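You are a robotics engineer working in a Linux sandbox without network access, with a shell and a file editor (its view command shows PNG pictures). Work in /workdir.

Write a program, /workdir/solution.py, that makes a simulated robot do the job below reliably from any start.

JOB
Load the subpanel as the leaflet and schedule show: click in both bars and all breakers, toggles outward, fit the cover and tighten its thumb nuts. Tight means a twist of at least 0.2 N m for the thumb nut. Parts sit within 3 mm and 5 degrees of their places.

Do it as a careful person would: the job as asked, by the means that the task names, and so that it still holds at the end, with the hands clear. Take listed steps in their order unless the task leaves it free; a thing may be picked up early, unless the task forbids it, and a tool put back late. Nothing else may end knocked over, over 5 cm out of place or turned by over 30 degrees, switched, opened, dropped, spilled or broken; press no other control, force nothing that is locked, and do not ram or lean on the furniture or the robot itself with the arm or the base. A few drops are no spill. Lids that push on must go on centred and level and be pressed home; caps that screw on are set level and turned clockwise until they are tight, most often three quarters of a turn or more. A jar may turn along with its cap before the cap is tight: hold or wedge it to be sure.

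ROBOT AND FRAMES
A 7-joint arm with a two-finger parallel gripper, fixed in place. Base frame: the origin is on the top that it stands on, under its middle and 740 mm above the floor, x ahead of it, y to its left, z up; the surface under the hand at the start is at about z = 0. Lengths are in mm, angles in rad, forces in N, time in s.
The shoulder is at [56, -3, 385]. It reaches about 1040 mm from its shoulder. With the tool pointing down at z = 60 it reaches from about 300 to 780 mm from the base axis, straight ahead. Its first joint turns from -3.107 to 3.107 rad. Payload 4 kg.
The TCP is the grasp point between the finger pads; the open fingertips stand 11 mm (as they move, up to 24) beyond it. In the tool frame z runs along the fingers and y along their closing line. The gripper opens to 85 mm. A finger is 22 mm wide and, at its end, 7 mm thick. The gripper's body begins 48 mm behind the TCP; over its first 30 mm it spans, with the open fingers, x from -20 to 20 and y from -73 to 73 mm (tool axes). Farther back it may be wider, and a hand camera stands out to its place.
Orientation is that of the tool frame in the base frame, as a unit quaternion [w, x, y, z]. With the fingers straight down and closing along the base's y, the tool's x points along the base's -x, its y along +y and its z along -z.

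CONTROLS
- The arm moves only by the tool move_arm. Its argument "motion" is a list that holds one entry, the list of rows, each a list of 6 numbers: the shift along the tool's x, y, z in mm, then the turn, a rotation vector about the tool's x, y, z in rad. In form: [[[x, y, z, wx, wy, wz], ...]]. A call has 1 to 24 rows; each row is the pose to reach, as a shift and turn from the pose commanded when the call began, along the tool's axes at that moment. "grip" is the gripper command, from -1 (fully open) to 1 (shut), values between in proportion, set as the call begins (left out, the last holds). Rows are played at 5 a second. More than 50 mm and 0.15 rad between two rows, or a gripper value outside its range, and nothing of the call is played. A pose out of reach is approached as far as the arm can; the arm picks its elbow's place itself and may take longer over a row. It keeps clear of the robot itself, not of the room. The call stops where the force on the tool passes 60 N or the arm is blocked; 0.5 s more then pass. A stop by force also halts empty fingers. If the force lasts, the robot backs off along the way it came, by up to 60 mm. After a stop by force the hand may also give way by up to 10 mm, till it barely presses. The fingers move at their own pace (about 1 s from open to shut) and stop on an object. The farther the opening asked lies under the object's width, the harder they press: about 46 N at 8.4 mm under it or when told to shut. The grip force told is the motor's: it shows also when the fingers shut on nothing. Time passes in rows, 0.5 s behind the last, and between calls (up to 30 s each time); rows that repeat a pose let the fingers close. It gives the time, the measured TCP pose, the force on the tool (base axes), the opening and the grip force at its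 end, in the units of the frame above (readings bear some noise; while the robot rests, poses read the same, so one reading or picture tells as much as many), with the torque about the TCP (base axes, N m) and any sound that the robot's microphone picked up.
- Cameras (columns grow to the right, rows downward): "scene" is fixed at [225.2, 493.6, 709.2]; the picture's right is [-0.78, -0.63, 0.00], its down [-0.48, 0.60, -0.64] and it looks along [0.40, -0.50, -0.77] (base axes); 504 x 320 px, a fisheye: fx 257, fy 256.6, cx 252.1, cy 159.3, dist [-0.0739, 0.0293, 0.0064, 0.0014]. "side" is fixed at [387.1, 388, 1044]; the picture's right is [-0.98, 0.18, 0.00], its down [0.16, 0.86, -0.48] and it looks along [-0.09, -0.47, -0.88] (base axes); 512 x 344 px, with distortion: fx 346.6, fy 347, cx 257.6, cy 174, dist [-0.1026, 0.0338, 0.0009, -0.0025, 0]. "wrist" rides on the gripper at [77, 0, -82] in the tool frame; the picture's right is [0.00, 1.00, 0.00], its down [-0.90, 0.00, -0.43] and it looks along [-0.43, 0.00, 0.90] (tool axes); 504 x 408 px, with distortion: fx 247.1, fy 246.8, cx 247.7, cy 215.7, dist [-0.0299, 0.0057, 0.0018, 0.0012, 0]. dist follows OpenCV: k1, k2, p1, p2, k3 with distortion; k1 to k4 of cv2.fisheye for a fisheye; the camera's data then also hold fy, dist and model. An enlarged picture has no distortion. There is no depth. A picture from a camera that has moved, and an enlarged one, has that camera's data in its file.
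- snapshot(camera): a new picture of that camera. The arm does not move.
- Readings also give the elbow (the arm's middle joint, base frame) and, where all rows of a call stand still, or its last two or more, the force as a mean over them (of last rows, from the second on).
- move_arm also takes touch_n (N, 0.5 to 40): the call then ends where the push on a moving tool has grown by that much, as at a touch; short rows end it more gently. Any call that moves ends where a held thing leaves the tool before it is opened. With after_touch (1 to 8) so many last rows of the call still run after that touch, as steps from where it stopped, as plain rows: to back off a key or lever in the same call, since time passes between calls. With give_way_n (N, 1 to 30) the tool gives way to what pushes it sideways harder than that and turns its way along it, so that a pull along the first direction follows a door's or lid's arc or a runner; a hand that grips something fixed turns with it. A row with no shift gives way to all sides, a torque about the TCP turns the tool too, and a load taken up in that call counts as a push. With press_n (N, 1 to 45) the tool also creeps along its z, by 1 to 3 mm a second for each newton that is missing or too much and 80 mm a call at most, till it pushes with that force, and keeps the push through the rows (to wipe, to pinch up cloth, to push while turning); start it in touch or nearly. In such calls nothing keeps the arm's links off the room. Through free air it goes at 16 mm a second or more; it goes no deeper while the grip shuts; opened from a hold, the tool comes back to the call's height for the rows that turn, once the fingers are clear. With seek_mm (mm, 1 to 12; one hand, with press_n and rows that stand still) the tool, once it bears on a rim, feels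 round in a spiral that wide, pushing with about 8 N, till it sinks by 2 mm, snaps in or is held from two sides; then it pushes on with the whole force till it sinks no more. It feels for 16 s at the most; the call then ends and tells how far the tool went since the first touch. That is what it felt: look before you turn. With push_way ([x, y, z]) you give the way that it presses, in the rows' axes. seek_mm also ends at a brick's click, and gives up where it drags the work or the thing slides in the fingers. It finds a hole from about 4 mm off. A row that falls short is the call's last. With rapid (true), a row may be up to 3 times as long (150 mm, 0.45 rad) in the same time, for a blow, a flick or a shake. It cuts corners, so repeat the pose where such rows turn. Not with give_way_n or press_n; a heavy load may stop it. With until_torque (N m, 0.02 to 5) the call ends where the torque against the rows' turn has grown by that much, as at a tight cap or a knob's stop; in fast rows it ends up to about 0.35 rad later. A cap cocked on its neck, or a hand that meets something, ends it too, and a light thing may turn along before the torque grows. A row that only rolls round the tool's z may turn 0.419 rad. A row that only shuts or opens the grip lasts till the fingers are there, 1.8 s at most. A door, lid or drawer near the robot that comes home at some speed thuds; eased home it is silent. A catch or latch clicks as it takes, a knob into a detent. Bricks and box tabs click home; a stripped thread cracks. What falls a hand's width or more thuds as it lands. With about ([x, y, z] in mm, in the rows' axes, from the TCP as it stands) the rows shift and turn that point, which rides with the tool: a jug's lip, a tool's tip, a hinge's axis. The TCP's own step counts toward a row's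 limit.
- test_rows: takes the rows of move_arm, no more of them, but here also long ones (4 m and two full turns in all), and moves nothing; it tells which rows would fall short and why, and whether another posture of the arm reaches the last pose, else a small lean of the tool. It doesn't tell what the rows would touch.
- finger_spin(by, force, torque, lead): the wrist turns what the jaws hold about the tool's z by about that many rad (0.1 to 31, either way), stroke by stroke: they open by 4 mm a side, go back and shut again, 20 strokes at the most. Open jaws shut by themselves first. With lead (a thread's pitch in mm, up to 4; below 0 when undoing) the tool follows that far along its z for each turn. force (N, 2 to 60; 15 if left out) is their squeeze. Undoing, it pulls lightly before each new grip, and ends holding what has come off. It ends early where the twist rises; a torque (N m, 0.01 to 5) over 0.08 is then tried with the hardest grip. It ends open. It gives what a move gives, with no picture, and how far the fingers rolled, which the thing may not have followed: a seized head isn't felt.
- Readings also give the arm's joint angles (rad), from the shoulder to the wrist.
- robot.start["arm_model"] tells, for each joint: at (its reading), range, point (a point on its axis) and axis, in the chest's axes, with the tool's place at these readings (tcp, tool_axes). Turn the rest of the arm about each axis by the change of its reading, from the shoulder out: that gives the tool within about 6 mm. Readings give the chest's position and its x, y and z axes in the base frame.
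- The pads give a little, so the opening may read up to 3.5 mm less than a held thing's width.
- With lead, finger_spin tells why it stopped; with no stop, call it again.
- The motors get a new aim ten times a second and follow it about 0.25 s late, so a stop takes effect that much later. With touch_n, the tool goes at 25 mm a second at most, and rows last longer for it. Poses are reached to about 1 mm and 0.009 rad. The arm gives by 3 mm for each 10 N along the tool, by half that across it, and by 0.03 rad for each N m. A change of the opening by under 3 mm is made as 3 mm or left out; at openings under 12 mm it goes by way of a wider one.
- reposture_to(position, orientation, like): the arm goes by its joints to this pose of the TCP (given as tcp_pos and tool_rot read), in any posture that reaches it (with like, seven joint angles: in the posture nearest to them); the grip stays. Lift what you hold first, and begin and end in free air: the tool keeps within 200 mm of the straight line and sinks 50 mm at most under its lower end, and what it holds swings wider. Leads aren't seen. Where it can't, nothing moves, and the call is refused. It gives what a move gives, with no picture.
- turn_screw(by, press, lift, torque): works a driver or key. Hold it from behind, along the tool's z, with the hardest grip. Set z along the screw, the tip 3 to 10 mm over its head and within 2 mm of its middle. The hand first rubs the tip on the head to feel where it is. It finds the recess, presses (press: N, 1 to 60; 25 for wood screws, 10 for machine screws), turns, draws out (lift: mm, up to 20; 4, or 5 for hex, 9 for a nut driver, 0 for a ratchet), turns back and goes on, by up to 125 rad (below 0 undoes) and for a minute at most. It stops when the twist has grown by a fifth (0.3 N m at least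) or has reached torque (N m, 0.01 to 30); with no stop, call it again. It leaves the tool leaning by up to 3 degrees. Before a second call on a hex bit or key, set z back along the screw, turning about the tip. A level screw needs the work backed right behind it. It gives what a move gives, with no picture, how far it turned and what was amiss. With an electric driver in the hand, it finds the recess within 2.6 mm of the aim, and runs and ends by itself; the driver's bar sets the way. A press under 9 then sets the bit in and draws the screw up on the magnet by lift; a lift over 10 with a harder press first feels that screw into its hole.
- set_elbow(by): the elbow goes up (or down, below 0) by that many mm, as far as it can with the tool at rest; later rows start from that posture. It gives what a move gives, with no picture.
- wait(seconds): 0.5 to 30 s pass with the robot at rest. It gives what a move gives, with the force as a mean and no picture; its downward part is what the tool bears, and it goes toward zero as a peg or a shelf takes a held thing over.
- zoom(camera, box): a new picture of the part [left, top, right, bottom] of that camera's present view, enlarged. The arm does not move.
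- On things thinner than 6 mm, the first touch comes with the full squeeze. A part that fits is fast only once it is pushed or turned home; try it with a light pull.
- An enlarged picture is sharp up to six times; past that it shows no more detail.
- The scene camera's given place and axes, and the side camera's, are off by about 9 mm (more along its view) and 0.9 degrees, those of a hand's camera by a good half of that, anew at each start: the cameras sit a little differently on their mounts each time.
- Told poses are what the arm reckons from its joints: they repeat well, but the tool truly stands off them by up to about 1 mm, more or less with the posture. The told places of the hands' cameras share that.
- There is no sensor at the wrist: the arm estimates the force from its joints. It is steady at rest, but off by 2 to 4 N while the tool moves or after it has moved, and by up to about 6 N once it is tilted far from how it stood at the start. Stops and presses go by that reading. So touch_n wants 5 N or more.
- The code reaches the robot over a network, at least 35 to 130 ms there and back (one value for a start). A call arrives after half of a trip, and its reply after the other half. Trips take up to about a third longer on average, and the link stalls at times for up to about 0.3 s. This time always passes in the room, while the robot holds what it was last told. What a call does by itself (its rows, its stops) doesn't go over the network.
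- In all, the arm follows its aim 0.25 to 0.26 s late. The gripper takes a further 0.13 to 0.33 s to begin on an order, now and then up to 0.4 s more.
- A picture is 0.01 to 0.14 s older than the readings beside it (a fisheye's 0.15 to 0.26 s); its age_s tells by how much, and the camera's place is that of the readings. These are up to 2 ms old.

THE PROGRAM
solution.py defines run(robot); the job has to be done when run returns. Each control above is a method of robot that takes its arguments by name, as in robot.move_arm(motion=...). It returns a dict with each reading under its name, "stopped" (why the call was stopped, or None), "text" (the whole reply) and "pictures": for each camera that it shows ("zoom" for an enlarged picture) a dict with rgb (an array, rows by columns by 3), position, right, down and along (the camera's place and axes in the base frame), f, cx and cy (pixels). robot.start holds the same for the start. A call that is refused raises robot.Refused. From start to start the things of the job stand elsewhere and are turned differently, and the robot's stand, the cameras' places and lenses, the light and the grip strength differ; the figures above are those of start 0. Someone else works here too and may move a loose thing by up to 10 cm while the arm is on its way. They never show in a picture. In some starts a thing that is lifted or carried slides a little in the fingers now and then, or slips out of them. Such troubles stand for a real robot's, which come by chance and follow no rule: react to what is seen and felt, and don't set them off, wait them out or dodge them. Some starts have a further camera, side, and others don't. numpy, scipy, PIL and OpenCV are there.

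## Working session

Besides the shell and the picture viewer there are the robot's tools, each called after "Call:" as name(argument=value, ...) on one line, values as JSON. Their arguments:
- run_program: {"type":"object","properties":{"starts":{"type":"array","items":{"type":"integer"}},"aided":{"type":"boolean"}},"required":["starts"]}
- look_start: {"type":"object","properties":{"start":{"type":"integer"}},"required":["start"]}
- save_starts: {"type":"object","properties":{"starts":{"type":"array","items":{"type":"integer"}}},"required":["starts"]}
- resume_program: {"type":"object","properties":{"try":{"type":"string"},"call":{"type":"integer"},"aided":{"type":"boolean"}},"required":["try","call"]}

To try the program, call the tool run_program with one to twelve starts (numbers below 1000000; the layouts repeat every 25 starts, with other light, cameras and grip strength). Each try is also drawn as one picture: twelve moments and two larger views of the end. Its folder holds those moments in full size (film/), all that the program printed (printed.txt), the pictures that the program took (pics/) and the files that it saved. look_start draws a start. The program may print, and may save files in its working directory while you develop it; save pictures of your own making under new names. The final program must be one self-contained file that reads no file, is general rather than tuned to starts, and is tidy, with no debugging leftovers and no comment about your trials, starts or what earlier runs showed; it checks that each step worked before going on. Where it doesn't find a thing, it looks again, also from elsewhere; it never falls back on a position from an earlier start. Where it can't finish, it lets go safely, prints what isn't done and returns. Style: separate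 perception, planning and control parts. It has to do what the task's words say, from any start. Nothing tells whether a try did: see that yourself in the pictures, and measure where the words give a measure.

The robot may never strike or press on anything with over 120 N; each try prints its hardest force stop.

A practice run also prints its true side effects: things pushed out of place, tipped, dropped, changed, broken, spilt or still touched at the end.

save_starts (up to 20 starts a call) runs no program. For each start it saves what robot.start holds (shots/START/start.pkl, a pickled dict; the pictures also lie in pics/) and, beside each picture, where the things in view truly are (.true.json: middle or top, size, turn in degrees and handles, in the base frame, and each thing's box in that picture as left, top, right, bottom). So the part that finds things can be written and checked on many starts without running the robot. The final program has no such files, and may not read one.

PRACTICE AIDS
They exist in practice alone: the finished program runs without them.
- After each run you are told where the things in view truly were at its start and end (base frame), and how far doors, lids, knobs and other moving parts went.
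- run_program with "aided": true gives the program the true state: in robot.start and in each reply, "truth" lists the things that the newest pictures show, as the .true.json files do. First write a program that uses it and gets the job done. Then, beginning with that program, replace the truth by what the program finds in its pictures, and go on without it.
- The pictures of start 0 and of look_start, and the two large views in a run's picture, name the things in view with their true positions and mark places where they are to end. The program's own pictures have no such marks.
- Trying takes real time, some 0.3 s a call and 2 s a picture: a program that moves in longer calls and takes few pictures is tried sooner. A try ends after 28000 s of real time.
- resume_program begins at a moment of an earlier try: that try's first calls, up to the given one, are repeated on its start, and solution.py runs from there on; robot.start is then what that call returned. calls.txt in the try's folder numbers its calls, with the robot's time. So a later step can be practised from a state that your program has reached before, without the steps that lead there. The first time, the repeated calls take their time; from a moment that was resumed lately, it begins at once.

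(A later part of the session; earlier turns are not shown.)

```bash
cd /workdir && sed -n '213,422p' src/e_plan.py
```

```text
FROM_ABOVE = [(Z, 0.0)] + [(slanted(slant, heading(angle)), slant / 40)
                           for slant in (18, 36) for angle in range(0, 360, 45)]


# ======================================================================================
# Planning: grips, and setting a part down on the way to turn it over
# ======================================================================================

APPROACH = 35.0     # the hand comes to a grip, and leaves it, along the fingers over this distance


def by_size(grips, in_panel=False):
    """Each width and opening that occurs among some grips, and which of them have it."""
    sizes = np.array([(int(grip.width), grip.opening(in_panel)) for grip in grips])
    return [(*size, (sizes == size).all(1)) for size in np.unique(sizes, axis=0).tolist()]


def grip_costs(poses, grips, obstacles, in_panel=False, leeway=0.0, hover=20.0):
    """How awkward each grip is on the part at each pose; infinite where it can't be taken.
    A grip that is already taken gets some leeway, since it is never quite as planned."""
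    poses = np.reshape(poses, (-1, 4, 4))
    if not len(poses):
        return np.zeros((0, len(grips)))
    tools = poses[:, None] @ np.array([grip.pose for grip in grips])
    backed = tools @ shift(-APPROACH * Z)
    room = np.minimum(Posture(backed).room, Posture(shift(hover * Z) @ tools).room)
    costs = np.where(room > -0.5 - leeway / 1.5, Posture(tools).strain(1 - leeway), np.inf).reshape(len(poses), -1)
    costs += np.array([grip.drawback for grip in grips]) + (5 if in_panel else 1.2) * (1 + tools[..., 2, 2])
    costs[tools[..., 2, 2] > (-0.7 if in_panel else 0.05) + 0.02 * leeway] = np.inf
    obstacles = obstacles + TABLE
    for width, opening, mine in by_size(grips, in_panel):
        for body, where in ((fingers(width), tools), (hand(opening), tools), (hand(opening), backed)):
            chosen = np.isfinite(costs) & mine
            if chosen.any():
                gaps = body.gaps(where[chosen], obstacles, 12)
                costs[chosen] += np.where(gaps > (1 if in_panel else 2) - leeway, (12 - gaps) / 30, np.inf)
    chosen = np.isfinite(costs)
    if chosen.any():
        costs[chosen] += np.where(Posture(tools[chosen]).forearm_gap(obstacles) > 15, 0, np.inf)
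    return costs


def makeshift(grip, pose):
    """A grip as it is, less deep, or turned a little, and clear of the table: ways out of a tight spot."""
    turns = [(X, 0)] + [(axis, side * angle) for axis, angles in ((X, (7, 14)), (Y, (5, 10)), (Z, (6, 12, 18, 24)))
                        for angle in angles for side in (-1, 1)]
    for (axis, angle), back in itertools.product(turns, (0, 5)):
        tool = grip.pose @ about((fingertip(grip.width) - 7) * Z, turn(axis, angle)) @ shift(-back * Z)
        skew = abs(angle) * (axis is not Y)
        variant = Grip(tool, grip.width, grip.drawback + skew / 15 + back / 10, False, 2 + skew / 2)
        rise = 1.5 - (fingers(variant.opening()) + fingers(int(grip.width))).at(pose @ tool).corners()[:, 2].min()
        if rise < 5.5:
            yield replace(variant, pose=shift(max(rise, 0) * pose[2, :3]) @ tool)


def nips(shape, pose):
    """Grips from above on any two opposite faces of a part's bulk, even if only by a corner."""
    body, grips = shape.body, []
    bulk = body[body.half.prod(1) > 0.15 * body.half.prod(1).max()]
    for (middle, half, axes), k in itertools.product(zip(bulk.middle, bulk.half, bulk.axes), range(3)):
        spans = [np.outer(np.linspace(-half[j], half[j], min(int(half[j] / 3) + 1, 13)), axes[:, j])
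                 for j in (k - 1, k - 2)]
        for (sin, cos), a, b in itertools.product(map(sine_cosine, range(0, 360, 15)), *spans):
            toward_hand, tip = sin * axes[:, k - 1] + cos * axes[:, k - 2], middle + a + b
            if pose[2, :3] @ toward_hand > 0.4 and half[k] < 39:
                lever = np.linalg.norm(tip + 10 * toward_hand - shape.middle)
                grips += pinches(axes[:, k], 2 * half[k], toward_hand, tip, 1 + lever / 20, False)
    return [replace(grip, play=2) for grip in grips]


def take_hold(grips, body):
    """Tells for each grip whether the open fingers pass a solid, and both pads then find it."""
    tools, sound = np.array([grip.pose for grip in grips]), np.zeros(len(grips), bool)
    for width, opening, mine in by_size(grips):
        pad = box(9, (width / 2 - 6, width / 2), (fingertip(width) - 30, fingertip(width) - 4))
        sound[mine] = ((fingers(opening).gaps(tools[mine], body) > 1) & (pad.gaps(tools[mine], body) < -1.5)
                       & (pad.at(turn(Z, 180)).gaps(tools[mine], body) < -1.5))
    return sound


def free_spots(scene, part, count=5):
    """Roomy spots on the table, within easy reach and not far out of the part's way."""
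    grid = np.array([(x, y, 0) for x in range(-520, 521, 20) for y in range(-280, 341, 20)])
    spots = apply(scene.panel, grid)
    room = scene.solids(without=part).distance(spots + 10 * Z).min(0)
    out = np.linalg.norm(spots[:, :2] - SHOULDER[:2], axis=1)
    detour = sum(np.linalg.norm(spots - point, axis=1) for point in (part.middle, scene.panel[:3, 3]))
    cost = detour / 400 + np.maximum(abs(out - 450) - 60, 0) / 50 + np.maximum(130 - room, 0) / 30
    cost[(room < 62) | (abs(np.arctan2(spots[:, 1], spots[:, 0] - SHOULDER[0])) > 2.1)] = np.inf
    chosen = []
    while len(chosen) < count and np.isfinite(cost.min()):
        chosen.append((spots[cost.argmin()], cost.min()))
        cost[np.linalg.norm(spots - chosen[-1][0], axis=1) < 90] = np.inf
    return chosen


def drop_offs(scene, part, held):
    """Poses of the tool, best first, from which a part can be lowered onto the table just as it is held."""
    reach = (fingers(int(held.width)) + part.model.shape.body.at(inverse(held.pose))).corners()[:, 2].max()
    tools = np.reshape([shift(spot + (reach + 25) * Z) @ turn(Z, yaw) @ DOWN
                        for spot, _ in free_spots(scene, part) for yaw in range(0, 360, 90)], (-1, 4, 4))
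    return tools[np.argsort(Posture(tools).strain())] if len(tools) else tools


def drags(scene, part):
    """Ways to draw a part into the open with the shut fingers on its top, best first: poses of the tool, and shifts."""
    obstacles, body, shut = scene.solids(without=part), part.body, hand(0)
    spots, normals = body[body.half.prod(1).argmax()].faces(0.7)
    turns = [turn(Z, swing) @ turn(Y, slant) @ turn(Z, roll) @ DOWN
             for slant in range(0, 61, 15) for swing in range(0, 360, 30) for roll in range(0, 360, 90)]
    tips = [shut[[0, 7]].at(pose).corners() for pose in turns]
    tips = [tip[tip[:, 2] < tip[:, 2].min() + 0.1].mean(0) for tip in tips]
    tools = np.array([shift(spot - tip) @ pose
                      for spot in spots[normals[:, 2] > 0.7] for pose, tip in zip(turns, tips)])
    options = []
    for way in (70 * heading(angle) for angle in range(0, 360, 15)):
        steps = np.array([shift(share * way) for share in np.linspace(0, 1, 8)])
        room = body.gaps(steps, obstacles, 80)
        if room.min() > min(room[0], 2) - 1:
            costs = np.where(shut.gaps(tools, body) > -0.5, tools[:, 2, 2] - room[-1] / 20, np.inf)
            costs -= (tools[:, :3, 3] + fingertip(0) * tools[:, :3, 2] - part.middle) @ way / 2000     # pull, not push
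            for poses in (tools @ shift(-APPROACH * Z), *(step @ tools for step in steps[[0, 3, 7]])):
                posture = Posture(poses)
                clear = (shut.gaps(poses, obstacles, 5) > 3) & (posture.forearm_gap(obstacles) > 15)
                costs += np.where(clear, posture.strain() / 4, np.inf)
            options += [(costs[k], tools[k], way) for k in np.argsort(costs)[:2] if np.isfinite(costs[k])]
    return [option[1:] for option in sorted(options, key=lambda option: option[0])]


class Transfer:
    """The cheapest chain of grips and stops on the table that takes a part to its place, or,
    with no place, just out of the way."""
    STOP = 2.0

    def __init__(self, scene, part, place):
        self.model, self.obstacles = part.model, scene.solids(without=part)
        self.goals = place.seats(scene.panel) if place else []
        stops = [(shift(spot) @ turn(Z, yaw) @ rest, cost / 3) for spot, cost in free_spots(scene, part)
                 for rest in part.model.rests(part.model.parked) for yaw in range(0, 360, 30)]
        stops = [(pose, cost) for pose, cost in stops if part.model.shape.body.gaps(pose, self.obstacles)[0] > 10]
        self.poses = np.array(self.goals + [pose for pose, _ in stops])
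        self.costs = self.costs_at_targets(self.model.grips)
        toll = np.array([0.0] * len(self.goals) + [self.STOP + cost for _, cost in stops])
        self.remaining = np.where(toll > 0, np.inf, 0) if place else toll
        for _ in range(4):
            self.once_held = (self.costs + self.remaining[:, None]).min(0)
            if place:
                self.remaining = np.where(toll > 0, toll + (self.costs + self.once_held).min(1), 0)

    def costs_at_targets(self, grips, leeway=0.0):
        unfit = [0 if grip.firm else np.inf for grip in grips]
        return np.vstack([grip_costs(self.goals, grips, self.obstacles, True, leeway, self.model.hover) + unfit,
                          grip_costs(self.poses[len(self.goals):], grips, self.obstacles, False, leeway)])

    def grips(self, part):
        """The grips that can be taken on the part as it lies, best first."""
        grips = list(self.model.grips)
        costs = grip_costs(part.pose, grips, self.obstacles)[0] + (np.inf if part.lodged else self.once_held)
        if np.isfinite(costs).sum() < 3:
            shape = self.model.shape
            others = [variant for grip in grips for variant in makeshift(grip, part.pose)] + nips(shape, part.pose)
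            roomy, tight = (grip_costs(part.pose, others, self.obstacles, False, leeway)[0] for leeway in (0, 1.2))
            now = np.where(take_hold(others, shape.body), np.minimum(roomy, tight + 3), np.inf)
            best = np.argsort(now)[:400]
            others = [others[k] for k in best]
            later = (self.costs_at_targets(others, leeway=0.5) + self.remaining[:, None]).min(0, initial=np.inf)
            grips, costs = grips + others, np.r_[costs, now[best] + later + 2]
        return [grips[k] for k in np.argsort(costs) if np.isfinite(costs[k])]

    def targets(self, held):
        """Where to take the part, which is held like this, best first, and whether that is its place."""
        costs = self.costs_at_targets([held], leeway=1.5)[:, 0] + self.remaining
        return [(self.poses[k], k < len(self.goals)) for k in np.argsort(costs) if np.isfinite(costs[k])]


def longest_stroke(nut, grip, obstacles):
    """The yaw of the grip on the nut from which it can be turned farthest clockwise, and how far."""
    yaws = np.arange(360, -360, -10)
    tools = np.array([nut @ turn(Z, yaw) @ grip.pose for yaw in yaws])
    posture, best, run = Posture(tools), (0, 0), 0
    free = (hand(grip.opening()).gaps(tools, obstacles) > 1.5) & (posture.forearm_gap(obstacles) > 15)
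    free &= posture.room > 0
    for k in range(1, len(yaws)):
        run = run + 10 if free[k - 1] and free[k] else 0
        best = max(best, (run, yaws[k] + run))
    return best[::-1]


def plan_strokes(nut, obstacles):
    """The grip at which each stroke on a nut begins, and the stroke's length in degrees. That is a little
    short of a multiple of the nut's flats, so that the next stroke finds them square to the jaws."""
    grips = tilted_grips(25, 6, range(0, 41, 5), [0], lead=19)
    options = [(grip, *longest_stroke(nut, grip, obstacles)) for grip in grips]
    grip, yaw, length = max(options, key=lambda option: min(option[2], 270) / (1 + 2 * option[0].drawback))
    if length < 40:
        raise Setback('there is no room to turn the nut')
    return Grip(turn(Z, yaw) @ grip.pose, grip.width), min((length + 5) // 45, 6) * 45 - 5


def centred(nut, grip, tool):
    """Where a nut stands, given that jaws shut on it are drawn to its middle along their closing line."""
    closing = unit(tool[:3, 1] * (X + Y))
    return shift(closing * (closing @ (tool @ inverse(grip.pose) - nut)[:3, 3])) @ nut


def stroke(nut, grip, start, end):
    """The poses that turn a nut from one clockwise angle to another and follow its thread."""
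    angles = np.linspace(start, end, int(abs(end - start) / 8) + 2)
    return [nut @ shift(-angle / 360 * Z) @ turn(Z, -angle) @ grip.pose for angle in angles[1:]]
```

```bash
cd /workdir && ls runs | tail -15 && wc -l src/*.py && cat dev/cfg.py && cat dev/lg.sh
```

```text
063_start475
069_start474
070_start474
071_start100021
071_start100032
071_start100035
071_start100046
071_start100048
071_start100057
071_start100082
071_start100084
071_start100087
071_start100090
071_start100099
071_start468
   214 src/a_geometry.py
   341 src/b_things.py
   259 src/c_vision.py
   466 src/d_search.py
   422 src/e_plan.py
   154 src/f_control.py
   609 src/g_job.py
  2465 total
CFG=dict(cut=80)
#!/bin/bash
# usage: lg.sh run [from_call] [to_call] [all]
f=$(ls -d /workdir/runs/$1* | head -1)/log.txt
awk -v a=${2:-0} -v b=${3:-99999} '/^ *[0-9]+ +[0-9]+ /{n=$1} n>=a && n<=b' $f | grep -v " pic \|fit refit" | if [ -z "$4" ]; then grep -v "^ *[0-9]* *[0-9]*    \. \|track -> gone  cpu\|search ->"; else cat; fi | sed 's/  */ /g' | cut -c1-${W:-190}
```

```bash
cd /workdir && cat src/g_job.py
```

```text
# ======================================================================================
# Control: looking round
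# ======================================================================================

class Scout:
    """Takes the hand clear of everything from pose to pose, and the camera to what must be seen."""
    TALL = STAND + box(2000, 2000, (0, 325))        # nothing on the worktop is higher
    BEHIND = box(670, (180, 540), (0, 320))         # where the boards stand, in the panel's frame
    LOOKS = [(380, 0, -2.2), (220, 0, -2.2), (300, 36, None), (220, 0, -0.7),       # distance, slant, wrist's roll
             (220, 0, 0.7), (300, -36, None), (220, 0, 2.2), (380, 0, 2.2)]

    def __init__(self, arm):
        self.arm, self.scene, self.part = arm, None, None       # `part` is the one in hand
        self.unseen = Boxes()                                   # room to keep out of for now
        self.failed = []                                        # poses of the tool at which a grip did not work

    def obstacles(self):
        known = self.scene and self.scene.panel is not None
        return self.scene.solids(without=self.part) + self.unseen if known else self.TALL

    def body(self):
        """The hand and what it holds, in the tool frame."""
        body = hand(int(round(self.arm.opening)))
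        return body + self.part.model.shape.body.at(inverse(self.arm.held.pose)) if self.arm.held else body

    def go_to_first(self, goals, obstacles=None, wedged=True):
        """Takes the hand to the first of these poses that it can get to, and tells which that is.
        If it can get to none because it is wedged in, it first works its way out."""
        obstacles = self.obstacles() if obstacles is None else obstacles
        for k, goal in enumerate(goals[:10]):
            if route := plan_route(self.arm.tool, goal, self.body(), obstacles):
                self.arm.follow(route)
                return k
        if wedged and len(goals) and (route := way_out(self.arm.tool, self.body(), obstacles)):
            self.arm.follow(route)
            return self.go_to_first(goals, obstacles, wedged=False)
        raise Setback('the hand cannot get there')

    def go(self, goal, obstacles=None):
        self.go_to_first([goal], obstacles)

    def ready_fingers(self, opening):
        """Opens or narrows the empty fingers; higher up, if here they would brush something."""
        swept = solid(*(fingers(int(each)) for each in np.linspace(self.arm.opening, opening, 4)[1:]))
        tools = np.array([shift(rise * Z) @ self.arm.aim for rise in range(0, 80, 10)])
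        clear = swept.gaps(tools, self.obstacles()) > 5
        if not clear[0]:
            self.go_to_first(tools[clear])
        self.arm.set_fingers(opening)

    def go_to_see(self, points, distance, sides=FROM_ABOVE, without=None):
        self.go_to_first(lookouts(points, sides, distance, self.arm.tool, int(round(self.arm.opening)),
                                  self.obstacles(), self.scene.solids(without=without)))

    def survey(self):
        """Finds the panel, the boards and the parts."""
        arm, views = self.arm, []
        arm.slide(shift(max(0, 395 - arm.tool[2, 3]) * Z) @ arm.tool @ twist(arm.joints[6] / 3 * Z), 45)
        for distance in (480, 580):
            for swing in np.linspace(-105, 93, 7)[::-1 if arm.tool[1, 3] > 0 else 1]:
                self.go(overlook(swing, distance), self.TALL)
                views.append(arm.look())
            self.scene = Scene(table_shade(views))
            if any(self.measure_panel(guess) for guess in self.scene.panel_guesses(views)):
                break
        else:
            raise Setback('the panel is not to be seen')
        for view in views:
            view.remount(arm.mount)
        self.find_boards(views)
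        views += self.tour()
        self.scene.find_boards(views)
        self.scene.search(views, *self.scene.region(), MODELS)

    def find_boards(self, views):
        """Finds the leaflet and the schedule in these pictures, or else in more, taken from their front."""
        panel = self.scene.panel
        self.scene.find_boards(views)
        self.unseen = self.BEHIND.at(panel)
        for x in (-350, 0, 350):
            if len(self.scene.boards) < 2:
                with suppress(Setback):
                    self.go_to_see(apply(panel, [x, 300, 120] + 80 * CUBE), 450, facing(-panel[:3, 1]))
                    views.append(self.arm.look())
                    self.scene.find_boards(views)
        self.unseen = Boxes()

    def measure_panel(self, guess):
        """Tells whether the panel is near the guess. If so, looks at it from near and far and with the hand
        turned every way, which also tells how the camera sits on its mount."""
        arm, sightings = self.arm, []

        def look(pose, distance, obstacles, sides=FROM_ABOVE, roll=None):
            corners = PANEL_HULL.at(pose).corners()
            self.go_to_first(lookouts(corners, sides, distance, arm.tool, int(FULL_OPENING), obstacles, roll=roll),
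                             obstacles)
            view = arm.look(corners, 12 if sightings else 80)
            found = sight_panel(pose, view, 20 if sightings else 80)
            if found.score > 0.45:
                sightings.append((view, inverse(view.pose) @ found.pose))
                arm.mount, pose = calibrate(sightings)
            return pose

        with suppress(Setback):
            guess = look(guess, 470, self.TALL)
        if not sightings:
            return False
        low = STAND + box(2000, 2000, (0, 90)) + self.BEHIND.at(guess)
        for distance, slant, roll in self.LOOKS:
            with suppress(Setback):
                guess = look(guess, distance, low, sides_near(slanted(slant, guess[:3, 0])), roll)
        self.scene.panel = guess
        return True

    def tour(self, sides=FROM_ABOVE):
        """Pictures that between them show the whole worktop from above."""
        unseen, views = self.scene.ground(), []
        blockers = self.scene.fixtures() + PANEL_HULL.at(self.scene.panel)
        for _ in range(18):
            apart = np.linalg.norm(unseen[:, None] - unseen, axis=2)
            gain = (apart < 170).sum(1) / (np.linalg.norm(unseen - self.arm.tool[:3, 3], axis=1) + 100)
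            if not len(unseen):
                break
            apart = apart[gain.argmax()]
            done = apart < 90
            with suppress(Setback):
                self.go_to_see(unseen[apart < 170], 340, sides)
                views.append(self.arm.look())
                done |= covered(views[-1], unseen, blockers)
            unseen = unseen[~done]
        return views

    def inspect(self, part, sides):
        """Looks closely at a part and round it; returns what lies there now, if anything."""
        corners, middle = part.body.corners(), part.middle
        self.go_to_see(corners, 380 if part.model is PLATE else 260, sides, without=part)
        views = [self.arm.look(), self.arm.look(corners, 25)]
        now = self.update(views, middle)
        for side in (1, -1):
            if now in self.scene.loose and not now.certain and now.model in BARS + BREAKERS:
                with suppress(Setback):
                    self.go_to_see(now.body.corners(), 240, facing(side * now.pose[:3, 2]), without=now)
                    views.append(self.arm.look(now.body.corners()))
                    self.scene.track(views[1:])
        return now if now in self.scene.loose else None

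    def update(self, views, spot, reach=130):
        self.scene.track(views)
        self.scene.search(views, spot - reach, spot + reach, MODELS[1:], thorough=True)
        near = [part for part in self.scene.loose if np.linalg.norm((part.middle - spot)[:2]) < 30]
        return max(near, key=lambda part: part.score, default=None)

    def doubt_neighbours(self, part):
        """Looks from two more sides at whatever seems to lie by a part, and forgets what that doesn't bear out."""
        scene = self.scene
        for other in [each for each in scene.loose if np.linalg.norm(each.middle - part.middle) < 150]:
            if other is not part and other.score < SURE:
                views, corners = [], other.body.corners()
                for way in (scene.panel[:3, 0], -scene.panel[:3, 0]):
                    self.go_to_see(corners, 300, sides_near(slanted(25, way)), without=other)
                    views.append(self.arm.look(corners, 25))
                if judge(other.model, other.pose, views, scene.solids(without=other), scene.table).score < LIKELY:
                    scene.loose.remove(other)

    def rummage(self, place, spot, needed):
        """Looks from five sides for a part that lies on or against something near a spot; returns it, if any."""
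        scene, views, reach = self.scene, [], max(150, 1.3 * place.kind.model.shape.radius)
        space = spot * (X + Y) + 40 * Z + CUBE * [reach, reach, 40]
        scene.loose = [part for part in scene.loose if part.model is not place.kind.model
                       or not part.lodged and part.score > SURE or abs(part.middle - spot)[:2].max() > reach]
        for way in [Z] + [slanted(24, heading(angle)) for angle in range(0, 360, 90)]:
            with suppress(Setback):
                self.go_to_see(space, 220 + reach, sides_near(way))
                views.append(self.arm.look(space, 20))
        if not views:
            return None
        found = fit(scene.assembly(), scene.panel, views, FLAT, 5)
        if found.score > LIKELY and found.seen > 0.5:
            scene.move_panel(found.pose)
        return scene.search_space(views, space.min(0), space.max(0), place, needed)

    def find(self, kind, sides=FROM_ABOVE):
        """A loose part of this kind that a close look has just borne out."""
        for attempt in range(3):
            passed = []
            while candidates := [part for part in self.scene.candidates(kind, doubtful=attempt > 0)
                                 if all(np.linalg.norm(part.middle - spot) > 20 for spot in passed)]:
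                part = min(candidates, key=lambda each: 6 * each.misfits.get(kind, 1) + self.effort(each))
                passed.append(part.middle)
                part = self.inspect(part, sides)
                if part and part.kind is kind and part.sharp:
                    return part
            sides = sides_near(slanted(25, heading(120 * attempt)))
            views = self.tour(sides)
            self.scene.track(views)
            self.scene.search(views, *self.scene.region(), MODELS, thorough=attempt > 0)
        raise Missing(f'no {kind.name} is to be seen')

    def effort(self, part):
        """How hard a part is to take, by the room round it, how well it was seen, and earlier failures."""
        cramped = min(grip_costs(part.pose, part.model.grips, self.scene.solids(without=part)).min(), 5)
        failures = sum(np.linalg.norm(tool[:3, 3] - part.middle) < 50 for tool in self.failed)
        return cramped - 4 * part.score + 2 * failures


# ======================================================================================
# Control: the job
# ======================================================================================

class Job(Scout):
    ATTEMPTS = 12
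    NUDGES = [(0, 0), (0, -0.8), (0, 0.8), (0.8, 0), (-0.8, 0), (1.3, -1.3), (-1.3, -1.3), (1.3, 1.3), (-1.3, 1.3)]

    def __init__(self, arm):
        super().__init__(arm)
        self.view = None        # the last picture of the part in hand
        self.nut = None         # where the nut that was set on last will be once it is tight
        self.turns = 0.0        # how far it has been turned
        self.astray = []        # spots where a part may have fallen, each with the score that a sighting needs

    def complete(self, place):
        self.fill(place)
        self.reseat()
        if place.kind is THUMB_NUT:
            self.screw_down(place)

    def fill(self, place):
        """Brings a part of the right kind to its place and makes it fast, with several attempts."""
        searched, snaps = False, self.arm.snaps
        for attempt in range(self.ATTEMPTS):
            sides = sides_near(slanted(20, heading(100 * attempt))) if attempt > 1 else FROM_ABOVE
            try:
                if not self.retrieve(place, snaps):
                    self.bring(self.find(place.kind, sides), place)
                return
            except Missing:
                if searched:
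                    raise
                last_seen = [part.middle for part in self.scene.vanished if part.kind is place.kind][-2:]
                self.astray += [(spot, FAINTLY) for spot in [self.scene.panel[:3, 3], *last_seen]]
                searched = True
            except Setback as setback:
                print(f'{place.kind.name}, {place.where}: {setback}; trying again')
                self.recover()
        raise Setback(f'the {place.kind.name} would not go to its place')

    def bring(self, part, place):
        for _ in range(5):
            target, is_place = self.carry(self.pick_up(part, place))
            if is_place:
                return self.install(place, target)
            unsure = self.arm.held.play or not part.certain
            self.set_down(target)
            if unsure:
                part = self.find(place.kind)
        raise Setback('it could not be turned the right way')

    def pick_up(self, part, place):
        """Lifts a part by the grip that best takes it to this place, or just away; returns the plan for that."""
        transfer = Transfer(self.scene, part, place)
        if not (grips := transfer.grips(part)):
            self.doubt_neighbours(part)
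            transfer = Transfer(self.scene, part, place)
        if not (grips := grips or transfer.grips(part)):
            self.drag(part)
            raise Setback('there was no room for the fingers')
        grips.sort(key=lambda grip: sum(max(difference(part.pose @ grip.pose, tool)) < 12 for tool in self.failed))
        self.take(part, grips)
        self.arm.slide(shift(20 * Z) @ self.arm.aim, 10)
        return transfer

    def drag(self, part):
        """Draws a part out of a tight spot, with the shut fingers pressed lightly on its top."""
        arm, options = self.arm, drags(self.scene, part)
        self.ready_fingers(0)
        tool, way = options[self.go_to_first([tool @ shift(-APPROACH * Z) for tool, _ in options])]
        arm.touch(tool @ shift(6 * Z), 6)
        if difference(arm.tool, tool)[0] < 5:
            arm.press(8, along=way)
            part.pose = shift((arm.tool - tool)[:3, 3] * (X + Y)) @ part.pose
        arm.back_off()

    def take(self, part, grips, in_panel=False):
        """Closes the fingers on a part, with the first of these grips that the hand can get to."""
        arm = self.arm
        self.ready_fingers(grips[0].opening(in_panel))
        grip = grips[self.go_to_first([part.pose @ grip.pose @ shift(-APPROACH * Z) for grip in grips])]
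< truncated lines 290-295 >
...    if arm.touch(tool, 12, 5.0):
            arm.back_off()
            raise Setback('the fingers met something')
        arm.settle(tool, 0.8)
        arm.set_fingers(0)
        if not grip.width - 4 < arm.opening < grip.width + grip.play + 3:
            arm.set_fingers(grip.opening(in_panel))
            arm.back_off()
            raise Setback('the fingers did not close on it as they should')
        self.failed.pop()
        taken = inverse(part.pose) @ arm.tool
        self.part, arm.held = part, replace(grip, pose=shift(taken[:3, 3] - grip.pose[:3, 3]) @ grip.pose)

    def confirm(self, part):
        """Just where a part lies before the fingers, provided that it lies as was thought."""
        shape, others = part.model.shape, self.scene.solids(without=part)
        views = [self.arm.look(part.body.corners())]
        found = fit(shape, part.pose, views, NEARLY_FLAT, 5, others)
        if found.score < 0.35 or difference(found.pose, part.pose)[0] > 4.5:
            raise Setback('it is no longer where it was')
        rivals = [fit(shape, found.pose @ move, views, NEARLY_FLAT, 5, others) for move in part.model.lookalikes]
        if (best := max([found, *rivals], key=lambda each: each.weight)).weight > 1.15 * found.weight:
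            part.pose = best.pose
            raise Setback('it does not lie as was thought')
        return found.pose

    def carry(self, transfer):
        """Takes the part to hover over its next stop; returns that, and whether it is the part's place."""
        for _ in range(4):
            target, is_place = self.hover(transfer)
            if self.arm.held.play or self.check_hold(target):
                return target, is_place
        raise Setback('it keeps sliding in the fingers')

    def hover(self, transfer):
        targets = transfer.targets(self.arm.held)
        return targets[self.go_to_first([shift((self.part.model.hover if is_place else 25) * Z) @ target
                                         @ self.arm.held.pose for target, is_place in targets])]

    def check_hold(self, target):
        """Measures how the part lies in the fingers, and tells whether it has stayed put; if not, this grip
        no longer serves to fit it. What lies behind it can mislead, so bad news gets a second look."""
        arm = self.arm
        found, slid = self.measure_hold(target)
        if slid or found.score < 0.3:
            self.go_to_first([shift(apply(turn(Z, bearing(target[:3, 0]) + angle), [9, 11, 14])) @ arm.aim
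                              for angle in range(0, 360, 90)] + [arm.aim])
            found, slid = self.measure_hold(target)
        if found.score < 0.25:
            raise Setback('it cannot be made out in the fingers')
        arm.held.pose = inverse(found.pose) @ self.view.tool
        arm.held.firm &= not slid
        return not slid

    def measure_hold(self, target):
        """Fits the part in hand to a picture that also shows where it is to go."""
        arm, part, shape = self.arm, self.part, self.part.model.shape
        poses = (arm.tool @ inverse(arm.held.pose), target)
        self.view = arm.look(np.vstack([shape.body.at(pose).corners() for pose in poses]), 45)
        return fit_in_hand(shape, arm.held, part.pose[2, :3], self.view, self.scene.solids(without=part))

    def set_down(self, target):
        tool = target @ self.arm.held.pose
        self.arm.slide(shift(max(self.arm.tool[2, 3] - tool[2, 3], 3) * Z) @ tool)
        self.arm.touch(shift(-12 * Z) @ tool)
        self.part.pose = target
        self.let_go()

    def let_go(self, in_panel=False):
        self.arm.ease()
        if self.arm.held:
            self.arm.set_fingers(self.arm.held.opening(in_panel))
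        self.part = None
        self.arm.back_off()

    def install(self, place, target):
        arm, part, scene = self.arm, self.part, self.scene
        reference = LOADED if part.model in (PLATE, KNOB) else scene.assembly()
        hiding = solid(part.model.shape.body.at(arm.tool @ inverse(arm.held.pose)),
                       *(each.body for each in scene.fitted if each.model in (PLATE, KNOB)))
        panel = fit(reference, scene.panel, [self.view], ALMOST_FIXED, 2.5, hiding).pose
        seen = panel @ inverse(scene.panel) @ target
        if part.model is PLATE:
            self.seat_cover(seen)
        elif part.model is KNOB:
            self.start_nut(seen)
        else:
            self.click_in(seen, panel)
        scene.count_fitted(part, target)
        scene.move_panel(panel)
        self.let_go(in_panel=True)

    def lower(self, target, clear, home, axes):
        """Lowers the part from `clear` mm above its place, a little aside each time, and feels about unless it
        comes within `home` mm of it. Whenever it ends about that near, yields how many snaps had been heard
        before; gives up once it has slid."""
        arm, seat = self.arm, target @ self.arm.held.pose
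        creep = np.zeros(3)     # how far feeling about has shifted it in the fingers

        def height():
            return arm.tool[2, 3] - seat[2, 3]

        for nudge in self.NUDGES:
            aside = axes[:3, :2] @ nudge - creep
            arm.settle(shift(aside + clear * Z) @ seat)
            snaps = arm.snaps
            arm.touch(shift(aside - 4 * Z) @ seat, step=2.0)
            slid = height() >= home and self.measure_hold(target)[1]
            if height() >= home and not slid:
                arm.press(10, seek_mm=3)
            if height() < home + 1.5 and not slid or arm.snaps > snaps:
                yield snaps
                slid = height() < -3.5
            arm.ease()
            arm.slide(shift((seat[2, 3] + clear - arm.aim[2, 3]) * Z) @ arm.aim)
            if slid:
                break
            found, slid = self.measure_hold(target)
            if found.score > LIKELY and not slid:
                creep = (found.pose - arm.tool @ inverse(arm.held.pose))[:3, 3] * (X + Y)
        arm.slide(shift(self.part.model.hover * Z) @ seat)
        raise Setback('it does not go in')

    def click_in(self, target, panel):
        arm = self.arm
        seat = shift(-3 * panel[:3, 1] * (self.part.model in BREAKERS)) @ target @ arm.held.pose
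        arm.slide(shift(self.part.model.hover * Z) @ seat)
        if arm.touch(shift(9 * Z) @ seat, 10, 5.0):
            arm.slide(shift(self.part.model.hover * Z) @ seat)
            raise Setback('something is in its way')
        for snaps in self.lower(target, 7, 3, panel):
            if self.press_home(snaps):
                return

    def press_home(self, snaps):
        """Presses ever harder until a snap is heard beyond so many; tells whether one was."""
        for force in (32, 45):
            if self.arm.snaps == snaps:
                self.arm.press(force)
        return self.arm.snaps > snaps

    def press_again(self, part, snaps):
        """Does the same for a part that sits in its place and is not in hand."""
        grips = [grip for grip in part.model.grips if grip.firm]
        costs = grip_costs(part.pose, grips, self.scene.solids(without=part), True)[0]
        seat = part.pose
        try:
            self.take(part, [grips[k] for k in np.argsort(costs)], in_panel=True)
            return self.press_home(snaps)
        finally:
            part.pose = seat
            if self.part:
                self.let_go(in_panel=True)

    def reseat(self):
        """Presses the fitted parts home again, the nearest first, while one is known to have come loose."""
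        arm, here = self.arm, self.arm.tool[:3, 3]
        for part in sorted(self.scene.fitted[:-1], key=lambda each: np.linalg.norm(each.middle - here)):
            if arm.pops:
                with suppress(Setback):
                    arm.pops -= self.press_again(part, arm.snaps)
        arm.pops = 0

    def seat_cover(self, target):
        for _ in self.lower(target, 22, 2, target):
            return self.arm.press(12)

    def start_nut(self, target):
        """Sets a nut over the stud's tip, down to where the thread begins."""
        next(self.lower(target, 19, 10, target))
        self.nut = shift((self.arm.tool @ inverse(self.arm.held.pose))[:3, 3] * (X + Y) + target[2, 3] * Z)
        self.turns = 0.0

    def screw_down(self, place):
        """Tightens the nut that was just set on. If that fails, looks for it, and sets it on anew if it is gone."""
        for _ in range(4):
            part = self.scene.fitted[-1]
            try:
                return self.tighten(part)
            except Setback as setback:
                print(f'{place.kind.name}, {place.where}: {setback}; trying again')
            self.go_to_see(part.body.corners(), 260, without=part)
            guess = shift(max(THREAD - self.turns, 0) * Z) @ self.nut
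            found = fit(NUT, guess, [self.arm.look(part.body.corners(), 40)], FLAT, 20)
            if found.score > LIKELY:
                self.nut = shift((found.pose - guess)[:3, 3]) @ self.nut
            else:
                self.scene.fitted.pop()
                self.fill(place)
        raise Setback('the nut cannot be tightened')

    def tighten(self, part):
        """Turns the nut down its thread, stroke by stroke, until it is tight."""
        arm = self.arm
        grip, length = plan_strokes(self.nut, self.scene.solids(without=part))
        self.go(self.nut @ grip.pose @ shift(-APPROACH * Z))
        try:
            while self.turns < THREAD + 6:
                rise = shift(max(THREAD - self.turns, 0) * Z)
                arm.settle(rise @ self.nut @ grip.pose, 0.9)
                arm.set_fingers(0)
                if arm.opening < grip.width - 4:
                    raise Setback('the jaws missed it')
                self.nut = centred(self.nut, grip, arm.tool)
                if self.twist(rise @ self.nut, grip, length, self.turns > THREAD + 0.3):
                    return
                self.nut, self.turns = centred(self.nut, grip, arm.tool), self.turns + length / 360
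                arm.set_fingers(grip.opening())
                arm.play(stroke(rise @ self.nut, grip, length, 0))
            raise Setback('it does not get tight')
        finally:
            arm.set_fingers(grip.opening())
            arm.back_off()

    def twist(self, nut, grip, length, overdue):
        """One clockwise stroke, in single steps wherever the nut resists; tells whether it is tight.
        A tight nut stays behind, and its corners force the jaws apart: that takes about 0.5 N m."""
        arm, angle = self.arm, 0.0
        while angle < length - 8 and (overdue or arm.play(stroke(nut, grip, angle, length), until_torque=0.3)):
            angle = max(angle, (10 - bearing((inverse(nut) @ arm.tool @ inverse(grip.pose))[:3, 0])) % 360 - 10)
            narrowest = arm.opening
            for tool in stroke(nut, grip, angle, min(angle + 60, length)):
                arm.play([tool, tool])
                narrowest = min(narrowest, arm.opening)
                if arm.opening > narrowest + 1.1:
                    return True
            angle += 60
        return False

    def recover(self):
        """Gets the hand free after a setback: a part in it is set aside, one that fell is looked for."""
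        for attempt in range(4):
            if self.arm.held:
                with suppress(Setback):
                    self.set_aside(attempt)
        if self.arm.held:
            raise Setback('the hand cannot get rid of a part')
        if self.part:
            with suppress(Setback):
                self.look_for_fallen()

    def set_aside(self, attempt):
        """Lays the part in hand flat on the table; at later attempts unmeasured, and at last just as it is held."""
        arm, part = self.arm, self.part
        if attempt:
            arm.touch(shift(40 * Z) @ arm.aim, 20, 5.0)
        if attempt < 2:
            return self.set_down((self.hover if attempt else self.carry)(Transfer(self.scene, part, None))[0])
        self.go_to_first(drop_offs(self.scene, part, arm.held))
        arm.touch(shift(-50 * Z) @ arm.aim)
        part.pose, part.score = arm.tool @ inverse(arm.held.pose), 0.0      # it may topple: any sighting is better
        self.let_go()

    def look_for_fallen(self):
        def count():
            return sum(part.model is model and part.score > 0.4 for part in self.scene.loose)

        model, spot = self.part.model, self.arm.tool[:3, 3] * (X + Y)
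        self.scene.loose.remove(self.part)
        self.astray.append((spot, FAINTLY))
        self.part, before = None, count()
        self.arm.set_fingers(self.arm.opening + 20)
        self.go_to_see(spot + 60 * CUBE * (X + Y) + 10 * Z, 330)
        self.arm.set_fingers(FULL_OPENING)
        self.update([self.arm.look()], spot, 250)
        if count() > before:
            self.astray.pop()
            if PANEL_HULL.at(self.scene.panel).distance(spot[None]).min() == 0:
                self.astray.append((spot, PLAINLY))

    def retrieve(self, place, snaps):
        """Finds the parts that have come to lie on or against something, and lays them flat on the table.
        Tells whether one has fallen right into this place instead, and has snapped home there."""
        while self.astray:
            (spot, needed), middle = self.astray[-1], self.scene.panel[:3, 3]
            part = self.rummage(place, spot, needed)
            if not part and 30 < np.linalg.norm((spot - middle)[:2]) < 300:
                part = self.rummage(place, middle, needed)
            if part and part.lodged:
                self.astray[-1] = (part.middle, PLAINLY)
                seats = [seat for seat in place.seats(self.scene.panel) if max(difference(part.pose, seat)) < 4.5]
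                if seats and part.model in BARS + BREAKERS and self.press_again(part, snaps):
                    self.scene.count_fitted(part, seats[0])
                    self.astray = []
                    return True
                transfer = self.pick_up(part, None)
            self.astray.pop()
            if self.arm.held:
                self.set_down(self.carry(transfer)[0])
        return False

    def stand_clear(self):
        """Lowers onto whatever is below anything that is still in hand, and takes the hand up and away."""
        arm = self.arm
        if arm.held:
            with suppress(Setback):
                arm.touch(shift(-arm.tool[2, 3] * Z) @ arm.tool)
                self.let_go()
        try:
            self.go(overlook(np.clip(bearing(arm.tool[:3, 3] - SHOULDER), -90, 90)))
        except Setback:
            arm.touch(shift(max(200 - arm.tool[2, 3], 0) * Z) @ arm.tool, 15, 5.0)


def run(robot):
    job, todo = Job(Arm(robot)), list(PLACES)
    try:
        job.survey()
        while todo:
            job.complete(todo[0])
            todo.pop(0)
    except Setback as setback:
        print(f'Stopped: {setback}. Not done:', '; '.join(f'{place.kind.name} ({place.where})' for place in todo))
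    with suppress(Setback):
        job.stand_clear()
```

```bash
cd /workdir && cat runs/071_start100032/printed.txt | head -30; grep -n "=====" runs/071_start100032/log.txt | tail -8 | cut -c1-150; cat runs/071_start100057/printed.txt | head; grep -n "=====" runs/071_start100057/log.txt | tail -8 | cut -c1-150
```

```text
dryer breaker, left column, place 1: it slipped out of the fingers; trying again
15 A breaker, left column, place 4: it slipped out of the fingers; trying again
20 A breaker, right column, place 3: it slipped out of the fingers; trying again
range breaker, right column, place 4: it slipped out of the fingers; trying agai
thumb nut, back stud: it slipped out of the fingers; trying again
thumb nut, front stud: the jaws missed it; trying again
thumb nut, front stud: it slipped out of the fingers; trying again
thumb nut, front stud: it slipped out of the fingers; trying again
thumb nut, front stud: it slipped out of the fingers; trying again
thumb nut, front stud: it slipped out of the fingers; trying again
thumb nut, front stud: it slipped out of the fingers; trying again
thumb nut, front stud: it slipped out of the fingers; trying again
thumb nut, front stud: it slipped out of the fingers; trying again
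thumb nut, front stud: it slipped out of the fingers; trying again
thumb nut, front stud: it slipped out of the fingers; trying again
thumb nut, front stud: it slipped out of the fingers; trying again
thumb nut, front stud: it slipped out of the fingers; trying again
Stopped: the thumb nut would not go to its place. Not done: thumb nut (front stu
step 16 t=3064 real=3484
865: 550   1134 fill ===== 10 20 A breaker right column, place 3
954: 604   1238 fill ===== 11 range breaker right column, place 4
1074: 681   1385 fill ===== 12 arc fault breaker right column, place 5
1111: 704   1422 fill ===== 13 20 A breaker right column, place 6
1174: 745   1503 fill ===== 14 cover on the studs
1210: 768   1538 fill ===== 15 thumb nut back stud
1367: 889   1790 fill ===== 16 thumb nut front stud
1567:1054   2088 fill ===== 16 thumb nut front stud
ground bar, right holder: it slipped out of the fingers; trying again
ground bar, right holder: it slipped out of the fingers; trying again
ground bar, right holder: it is no longer where it was; trying again
Stopped: no ground bar is to be seen. Not done: ground bar (right holder); dryer
step 1 t=1409 real=1966
116:  75    199 fill ===== 0 neutral bar left holder
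254: 154    383 fill ===== 1 ground bar right holder
```

```bash
cd /workdir && cat src/f_control.py
```

```text
# ======================================================================================
# Control: the arm, its fingers and its camera
# ======================================================================================

def spaced(tools, steps):
    """Rows along a path of poses, `steps` mm apart; a turn counts by how far it swings the wrist."""
    tools = np.asarray(tools)
    moves = np.linalg.norm(np.diff(tools[:, :3, 3], axis=0), axis=1)
    turns = np.linalg.norm(rotvec(inverse(tools[:-1]) @ tools[1:]), axis=1)
    progress = np.r_[0, np.cumsum(np.maximum(moves, 330 * turns) / steps + 1e-6)]
    marks = np.interp(np.linspace(0, progress[-1], int(progress[-1]) + 2)[1:], progress, np.arange(len(tools)))
    return [blend(tools[int(mark)], tools[int(np.ceil(mark))], mark % 1) for mark in marks]


class Arm:
    """Moves the tool and keeps the latest readings. `aim` is the pose last commanded."""
    STIFFNESS = np.array([6.0, 6.0, 2.9])       # N for each mm that the arm gives, along the tool's axes

    def __init__(self, robot):
        self.robot, self.mount = robot, SAME
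        self.held = None                    # the grip on the part in hand
        self.snaps, self.pops = 0, 0        # how often a part was heard to go home, and to come loose
        self.read(robot.start)
        self.aim = self.tool
        self.offsets = np.zeros((0, 7))     # equations for how the camera's told place stands off the readings
        self.asked = self.opening           # the opening last commanded
        self.idle = self.force              # the force as it read before the latest touch
        self.lens = self.view(robot.start['pictures']['wrist'])

    def call(self, control, **arguments):
        try:
            return getattr(self.robot, control)(**arguments)
        except self.robot.Refused as refusal:
            raise Setback(f'{control} was refused: {refusal}') from refusal

    def read(self, reply):
        self.tool = shift(reply['tcp_pos'])
        self.tool[:3, :3] = Rotation.from_quat(np.roll(reply['tool_rot'], -1)).as_matrix()
        self.force, self.torque = np.array(reply['ft_force']), np.array(reply['torque'])
        self.opening, self.joints, self.elbow = reply['opening'], np.array(reply['joint angles']), reply['elbow']
        heard = reply['text'].partition('heard')[2]
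        self.snaps += heard.count('snap') + heard.count('click')
        self.pops += heard.count('pop')

    @property
    def free(self):
        """Whether nothing keeps the tool from its aim: it neither pushes nor is shut on something fixed."""
        return abs(self.force).max() < 8 and (self.held or self.asked > 0)

    def view(self, picture):
        """A picture as a view. The camera's told place is brought in line with the tool's readings, from
        which it stands off by one fixed shift along the base's axes and another along the tool's."""
        told = frame(picture['position'], np.array(picture['right']), picture['along'])
        axes = np.hstack([np.eye(3), self.tool[:3, :3]])
        self.offsets = np.vstack([self.offsets, np.c_[axes, (told - self.tool @ CAMERA_ON_TOOL)[:3, 3]]])
        shifts = np.linalg.lstsq(self.offsets[:, :6], self.offsets[:, 6], rcond=None)[0]
        return View(picture, shift(-axes @ shifts) @ told, self.opening, self.mount)

    def look(self, points=None, margin=12.0):
        """A picture of the hand camera: the whole view, or enlarged round some points."""
        if points is None:
            return self.view(self.call('snapshot', camera='wrist')['pictures']['wrist'])
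        self.lens.told = self.tool @ CAMERA_ON_TOOL
        self.lens.remount(self.mount)
        size, pixels = self.lens.size, self.lens.project(points)
        low, high = np.clip(pixels.min(0), 0, size), np.clip(pixels.max(0), 0, size)
        needed = high - low + 2 * margin / self.lens.grain(points.mean(0))
        half = size / 2 * np.clip((needed / size).max(), 0.17, 0.95)
        middle = np.clip((low + high) / 2, half, size - half)
        reply = self.call('zoom', camera='wrist', box=np.r_[middle - half, middle + half].tolist())
        return self.view(reply['pictures']['zoom'])

    def play(self, tools, **options):
        """Takes the tool through these poses, one row each. Tells why it stopped early, if it did."""
        while len(tools):
            tools = np.array([*spaced([self.aim, tools[0]], 48), *tools[1:]])
            steps = inverse(self.aim) @ tools[:24]
            rows = np.hstack([steps[:, :3, 3], rotvec(steps)])
            rows = rows[np.cumsum(np.linalg.norm(rows[:, 3:], axis=1) > 2.65) <= 1]
            reply = self.call('move_arm', motion=[rows.tolist()], **options)
            self.read(reply)
            self.aim, tools = tools[len(rows) - 1], tools[len(rows):]
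            stop = reply['stopped'] or ('out of reach' if 'out of reach' in reply['text'] else None)
            if stop:
                self.aim = self.tool
            elif self.free and 'grip' not in options:
                distance, angle = difference(self.aim, self.tool)
                self.aim = blend(self.aim, self.tool, 1 if distance > 2.5 or angle > 1.5 else 0.25)
            if self.held and reply['stopped'] and not options:
                self.read(self.call('wait', seconds=0.5))
            if self.held and self.opening < self.held.width - 6:
                self.held = None
                raise Setback('it slipped out of the fingers')
            if stop:
                return stop
        return None

    def follow(self, route):
        """Goes along a planned route, more slowly where there is little room, and keeps the elbow up."""
        rows, last = [], self.aim
        for tools, gaps in route:
            rows += spaced([last, *tools[1:]], np.clip(1.2 * np.minimum(gaps[1:], gaps[:-1]), 12, 45))
            last = rows[-1]
            rows += [last] * int(gaps[-1] < 40)
        for piece in np.array_split(rows, len(rows) // 24 + 1):
            stop = self.play(piece)
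            if stop:
                raise Setback(f'the arm was held up on its way: {stop}')
            if Posture(self.tool).elbow[0, 2] - self.elbow[2] > 10:
                self.read(self.call('set_elbow', by=300))

    def slide(self, goal, step=15.0, **options):
        """Goes straight to a pose."""
        return self.play(spaced([self.aim, goal], step), **options)

    def settle(self, goal, tolerance=0.45):
        """Goes straight to a pose nearby, and works off what the arm falls short."""
        self.slide(goal)
        force = self.force
        for _ in range(3):
            distance, angle = difference(goal, self.tool)
            if max(distance, 1.3 * angle) < tolerance or distance > 4 or np.linalg.norm(self.force - force) > 2.5:
                break
            self.slide(self.aim @ inverse(self.tool) @ goal)

    def touch(self, goal, force=8.0, step=3.0):
        """Goes gently toward a pose; tells whether something stopped the tool well short of it."""
        self.idle = self.force
        return bool(self.slide(goal, step, touch_n=force)) and difference(goal, self.tool)[0] > 2

    def press(self, force, along=None, **options):
        """Pushes straight down with this force, and keeps it up along a shift if one is given."""
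        rows = [self.aim] * 5 + ([] if along is None else spaced([self.aim, shift(along) @ self.aim], 5))
        self.play(rows, press_n=force, push_way=(-self.aim[2, :3]).tolist(), **options)
        self.aim = self.tool

    def ease(self):
        """Takes back what the arm has given under a push, so that it rests without strain."""
        before = np.inf
        while 6 < (strain := np.linalg.norm(self.force - self.idle)) < 0.8 * before:
            before = strain
            self.slide(self.aim @ shift((self.force - self.idle) @ self.tool[:3, :3] / self.STIFFNESS))
        self.aim = self.tool

    def set_fingers(self, opening):
        self.held = None
        if max(abs(opening - self.opening), abs(opening - self.asked)) > 2:
            self.play([self.aim], grip=float(1 - 2 * opening / FULL_OPENING))
            self.asked = opening

    def back_off(self, distance=APPROACH):
        self.slide(self.aim @ shift(-distance * Z))
```

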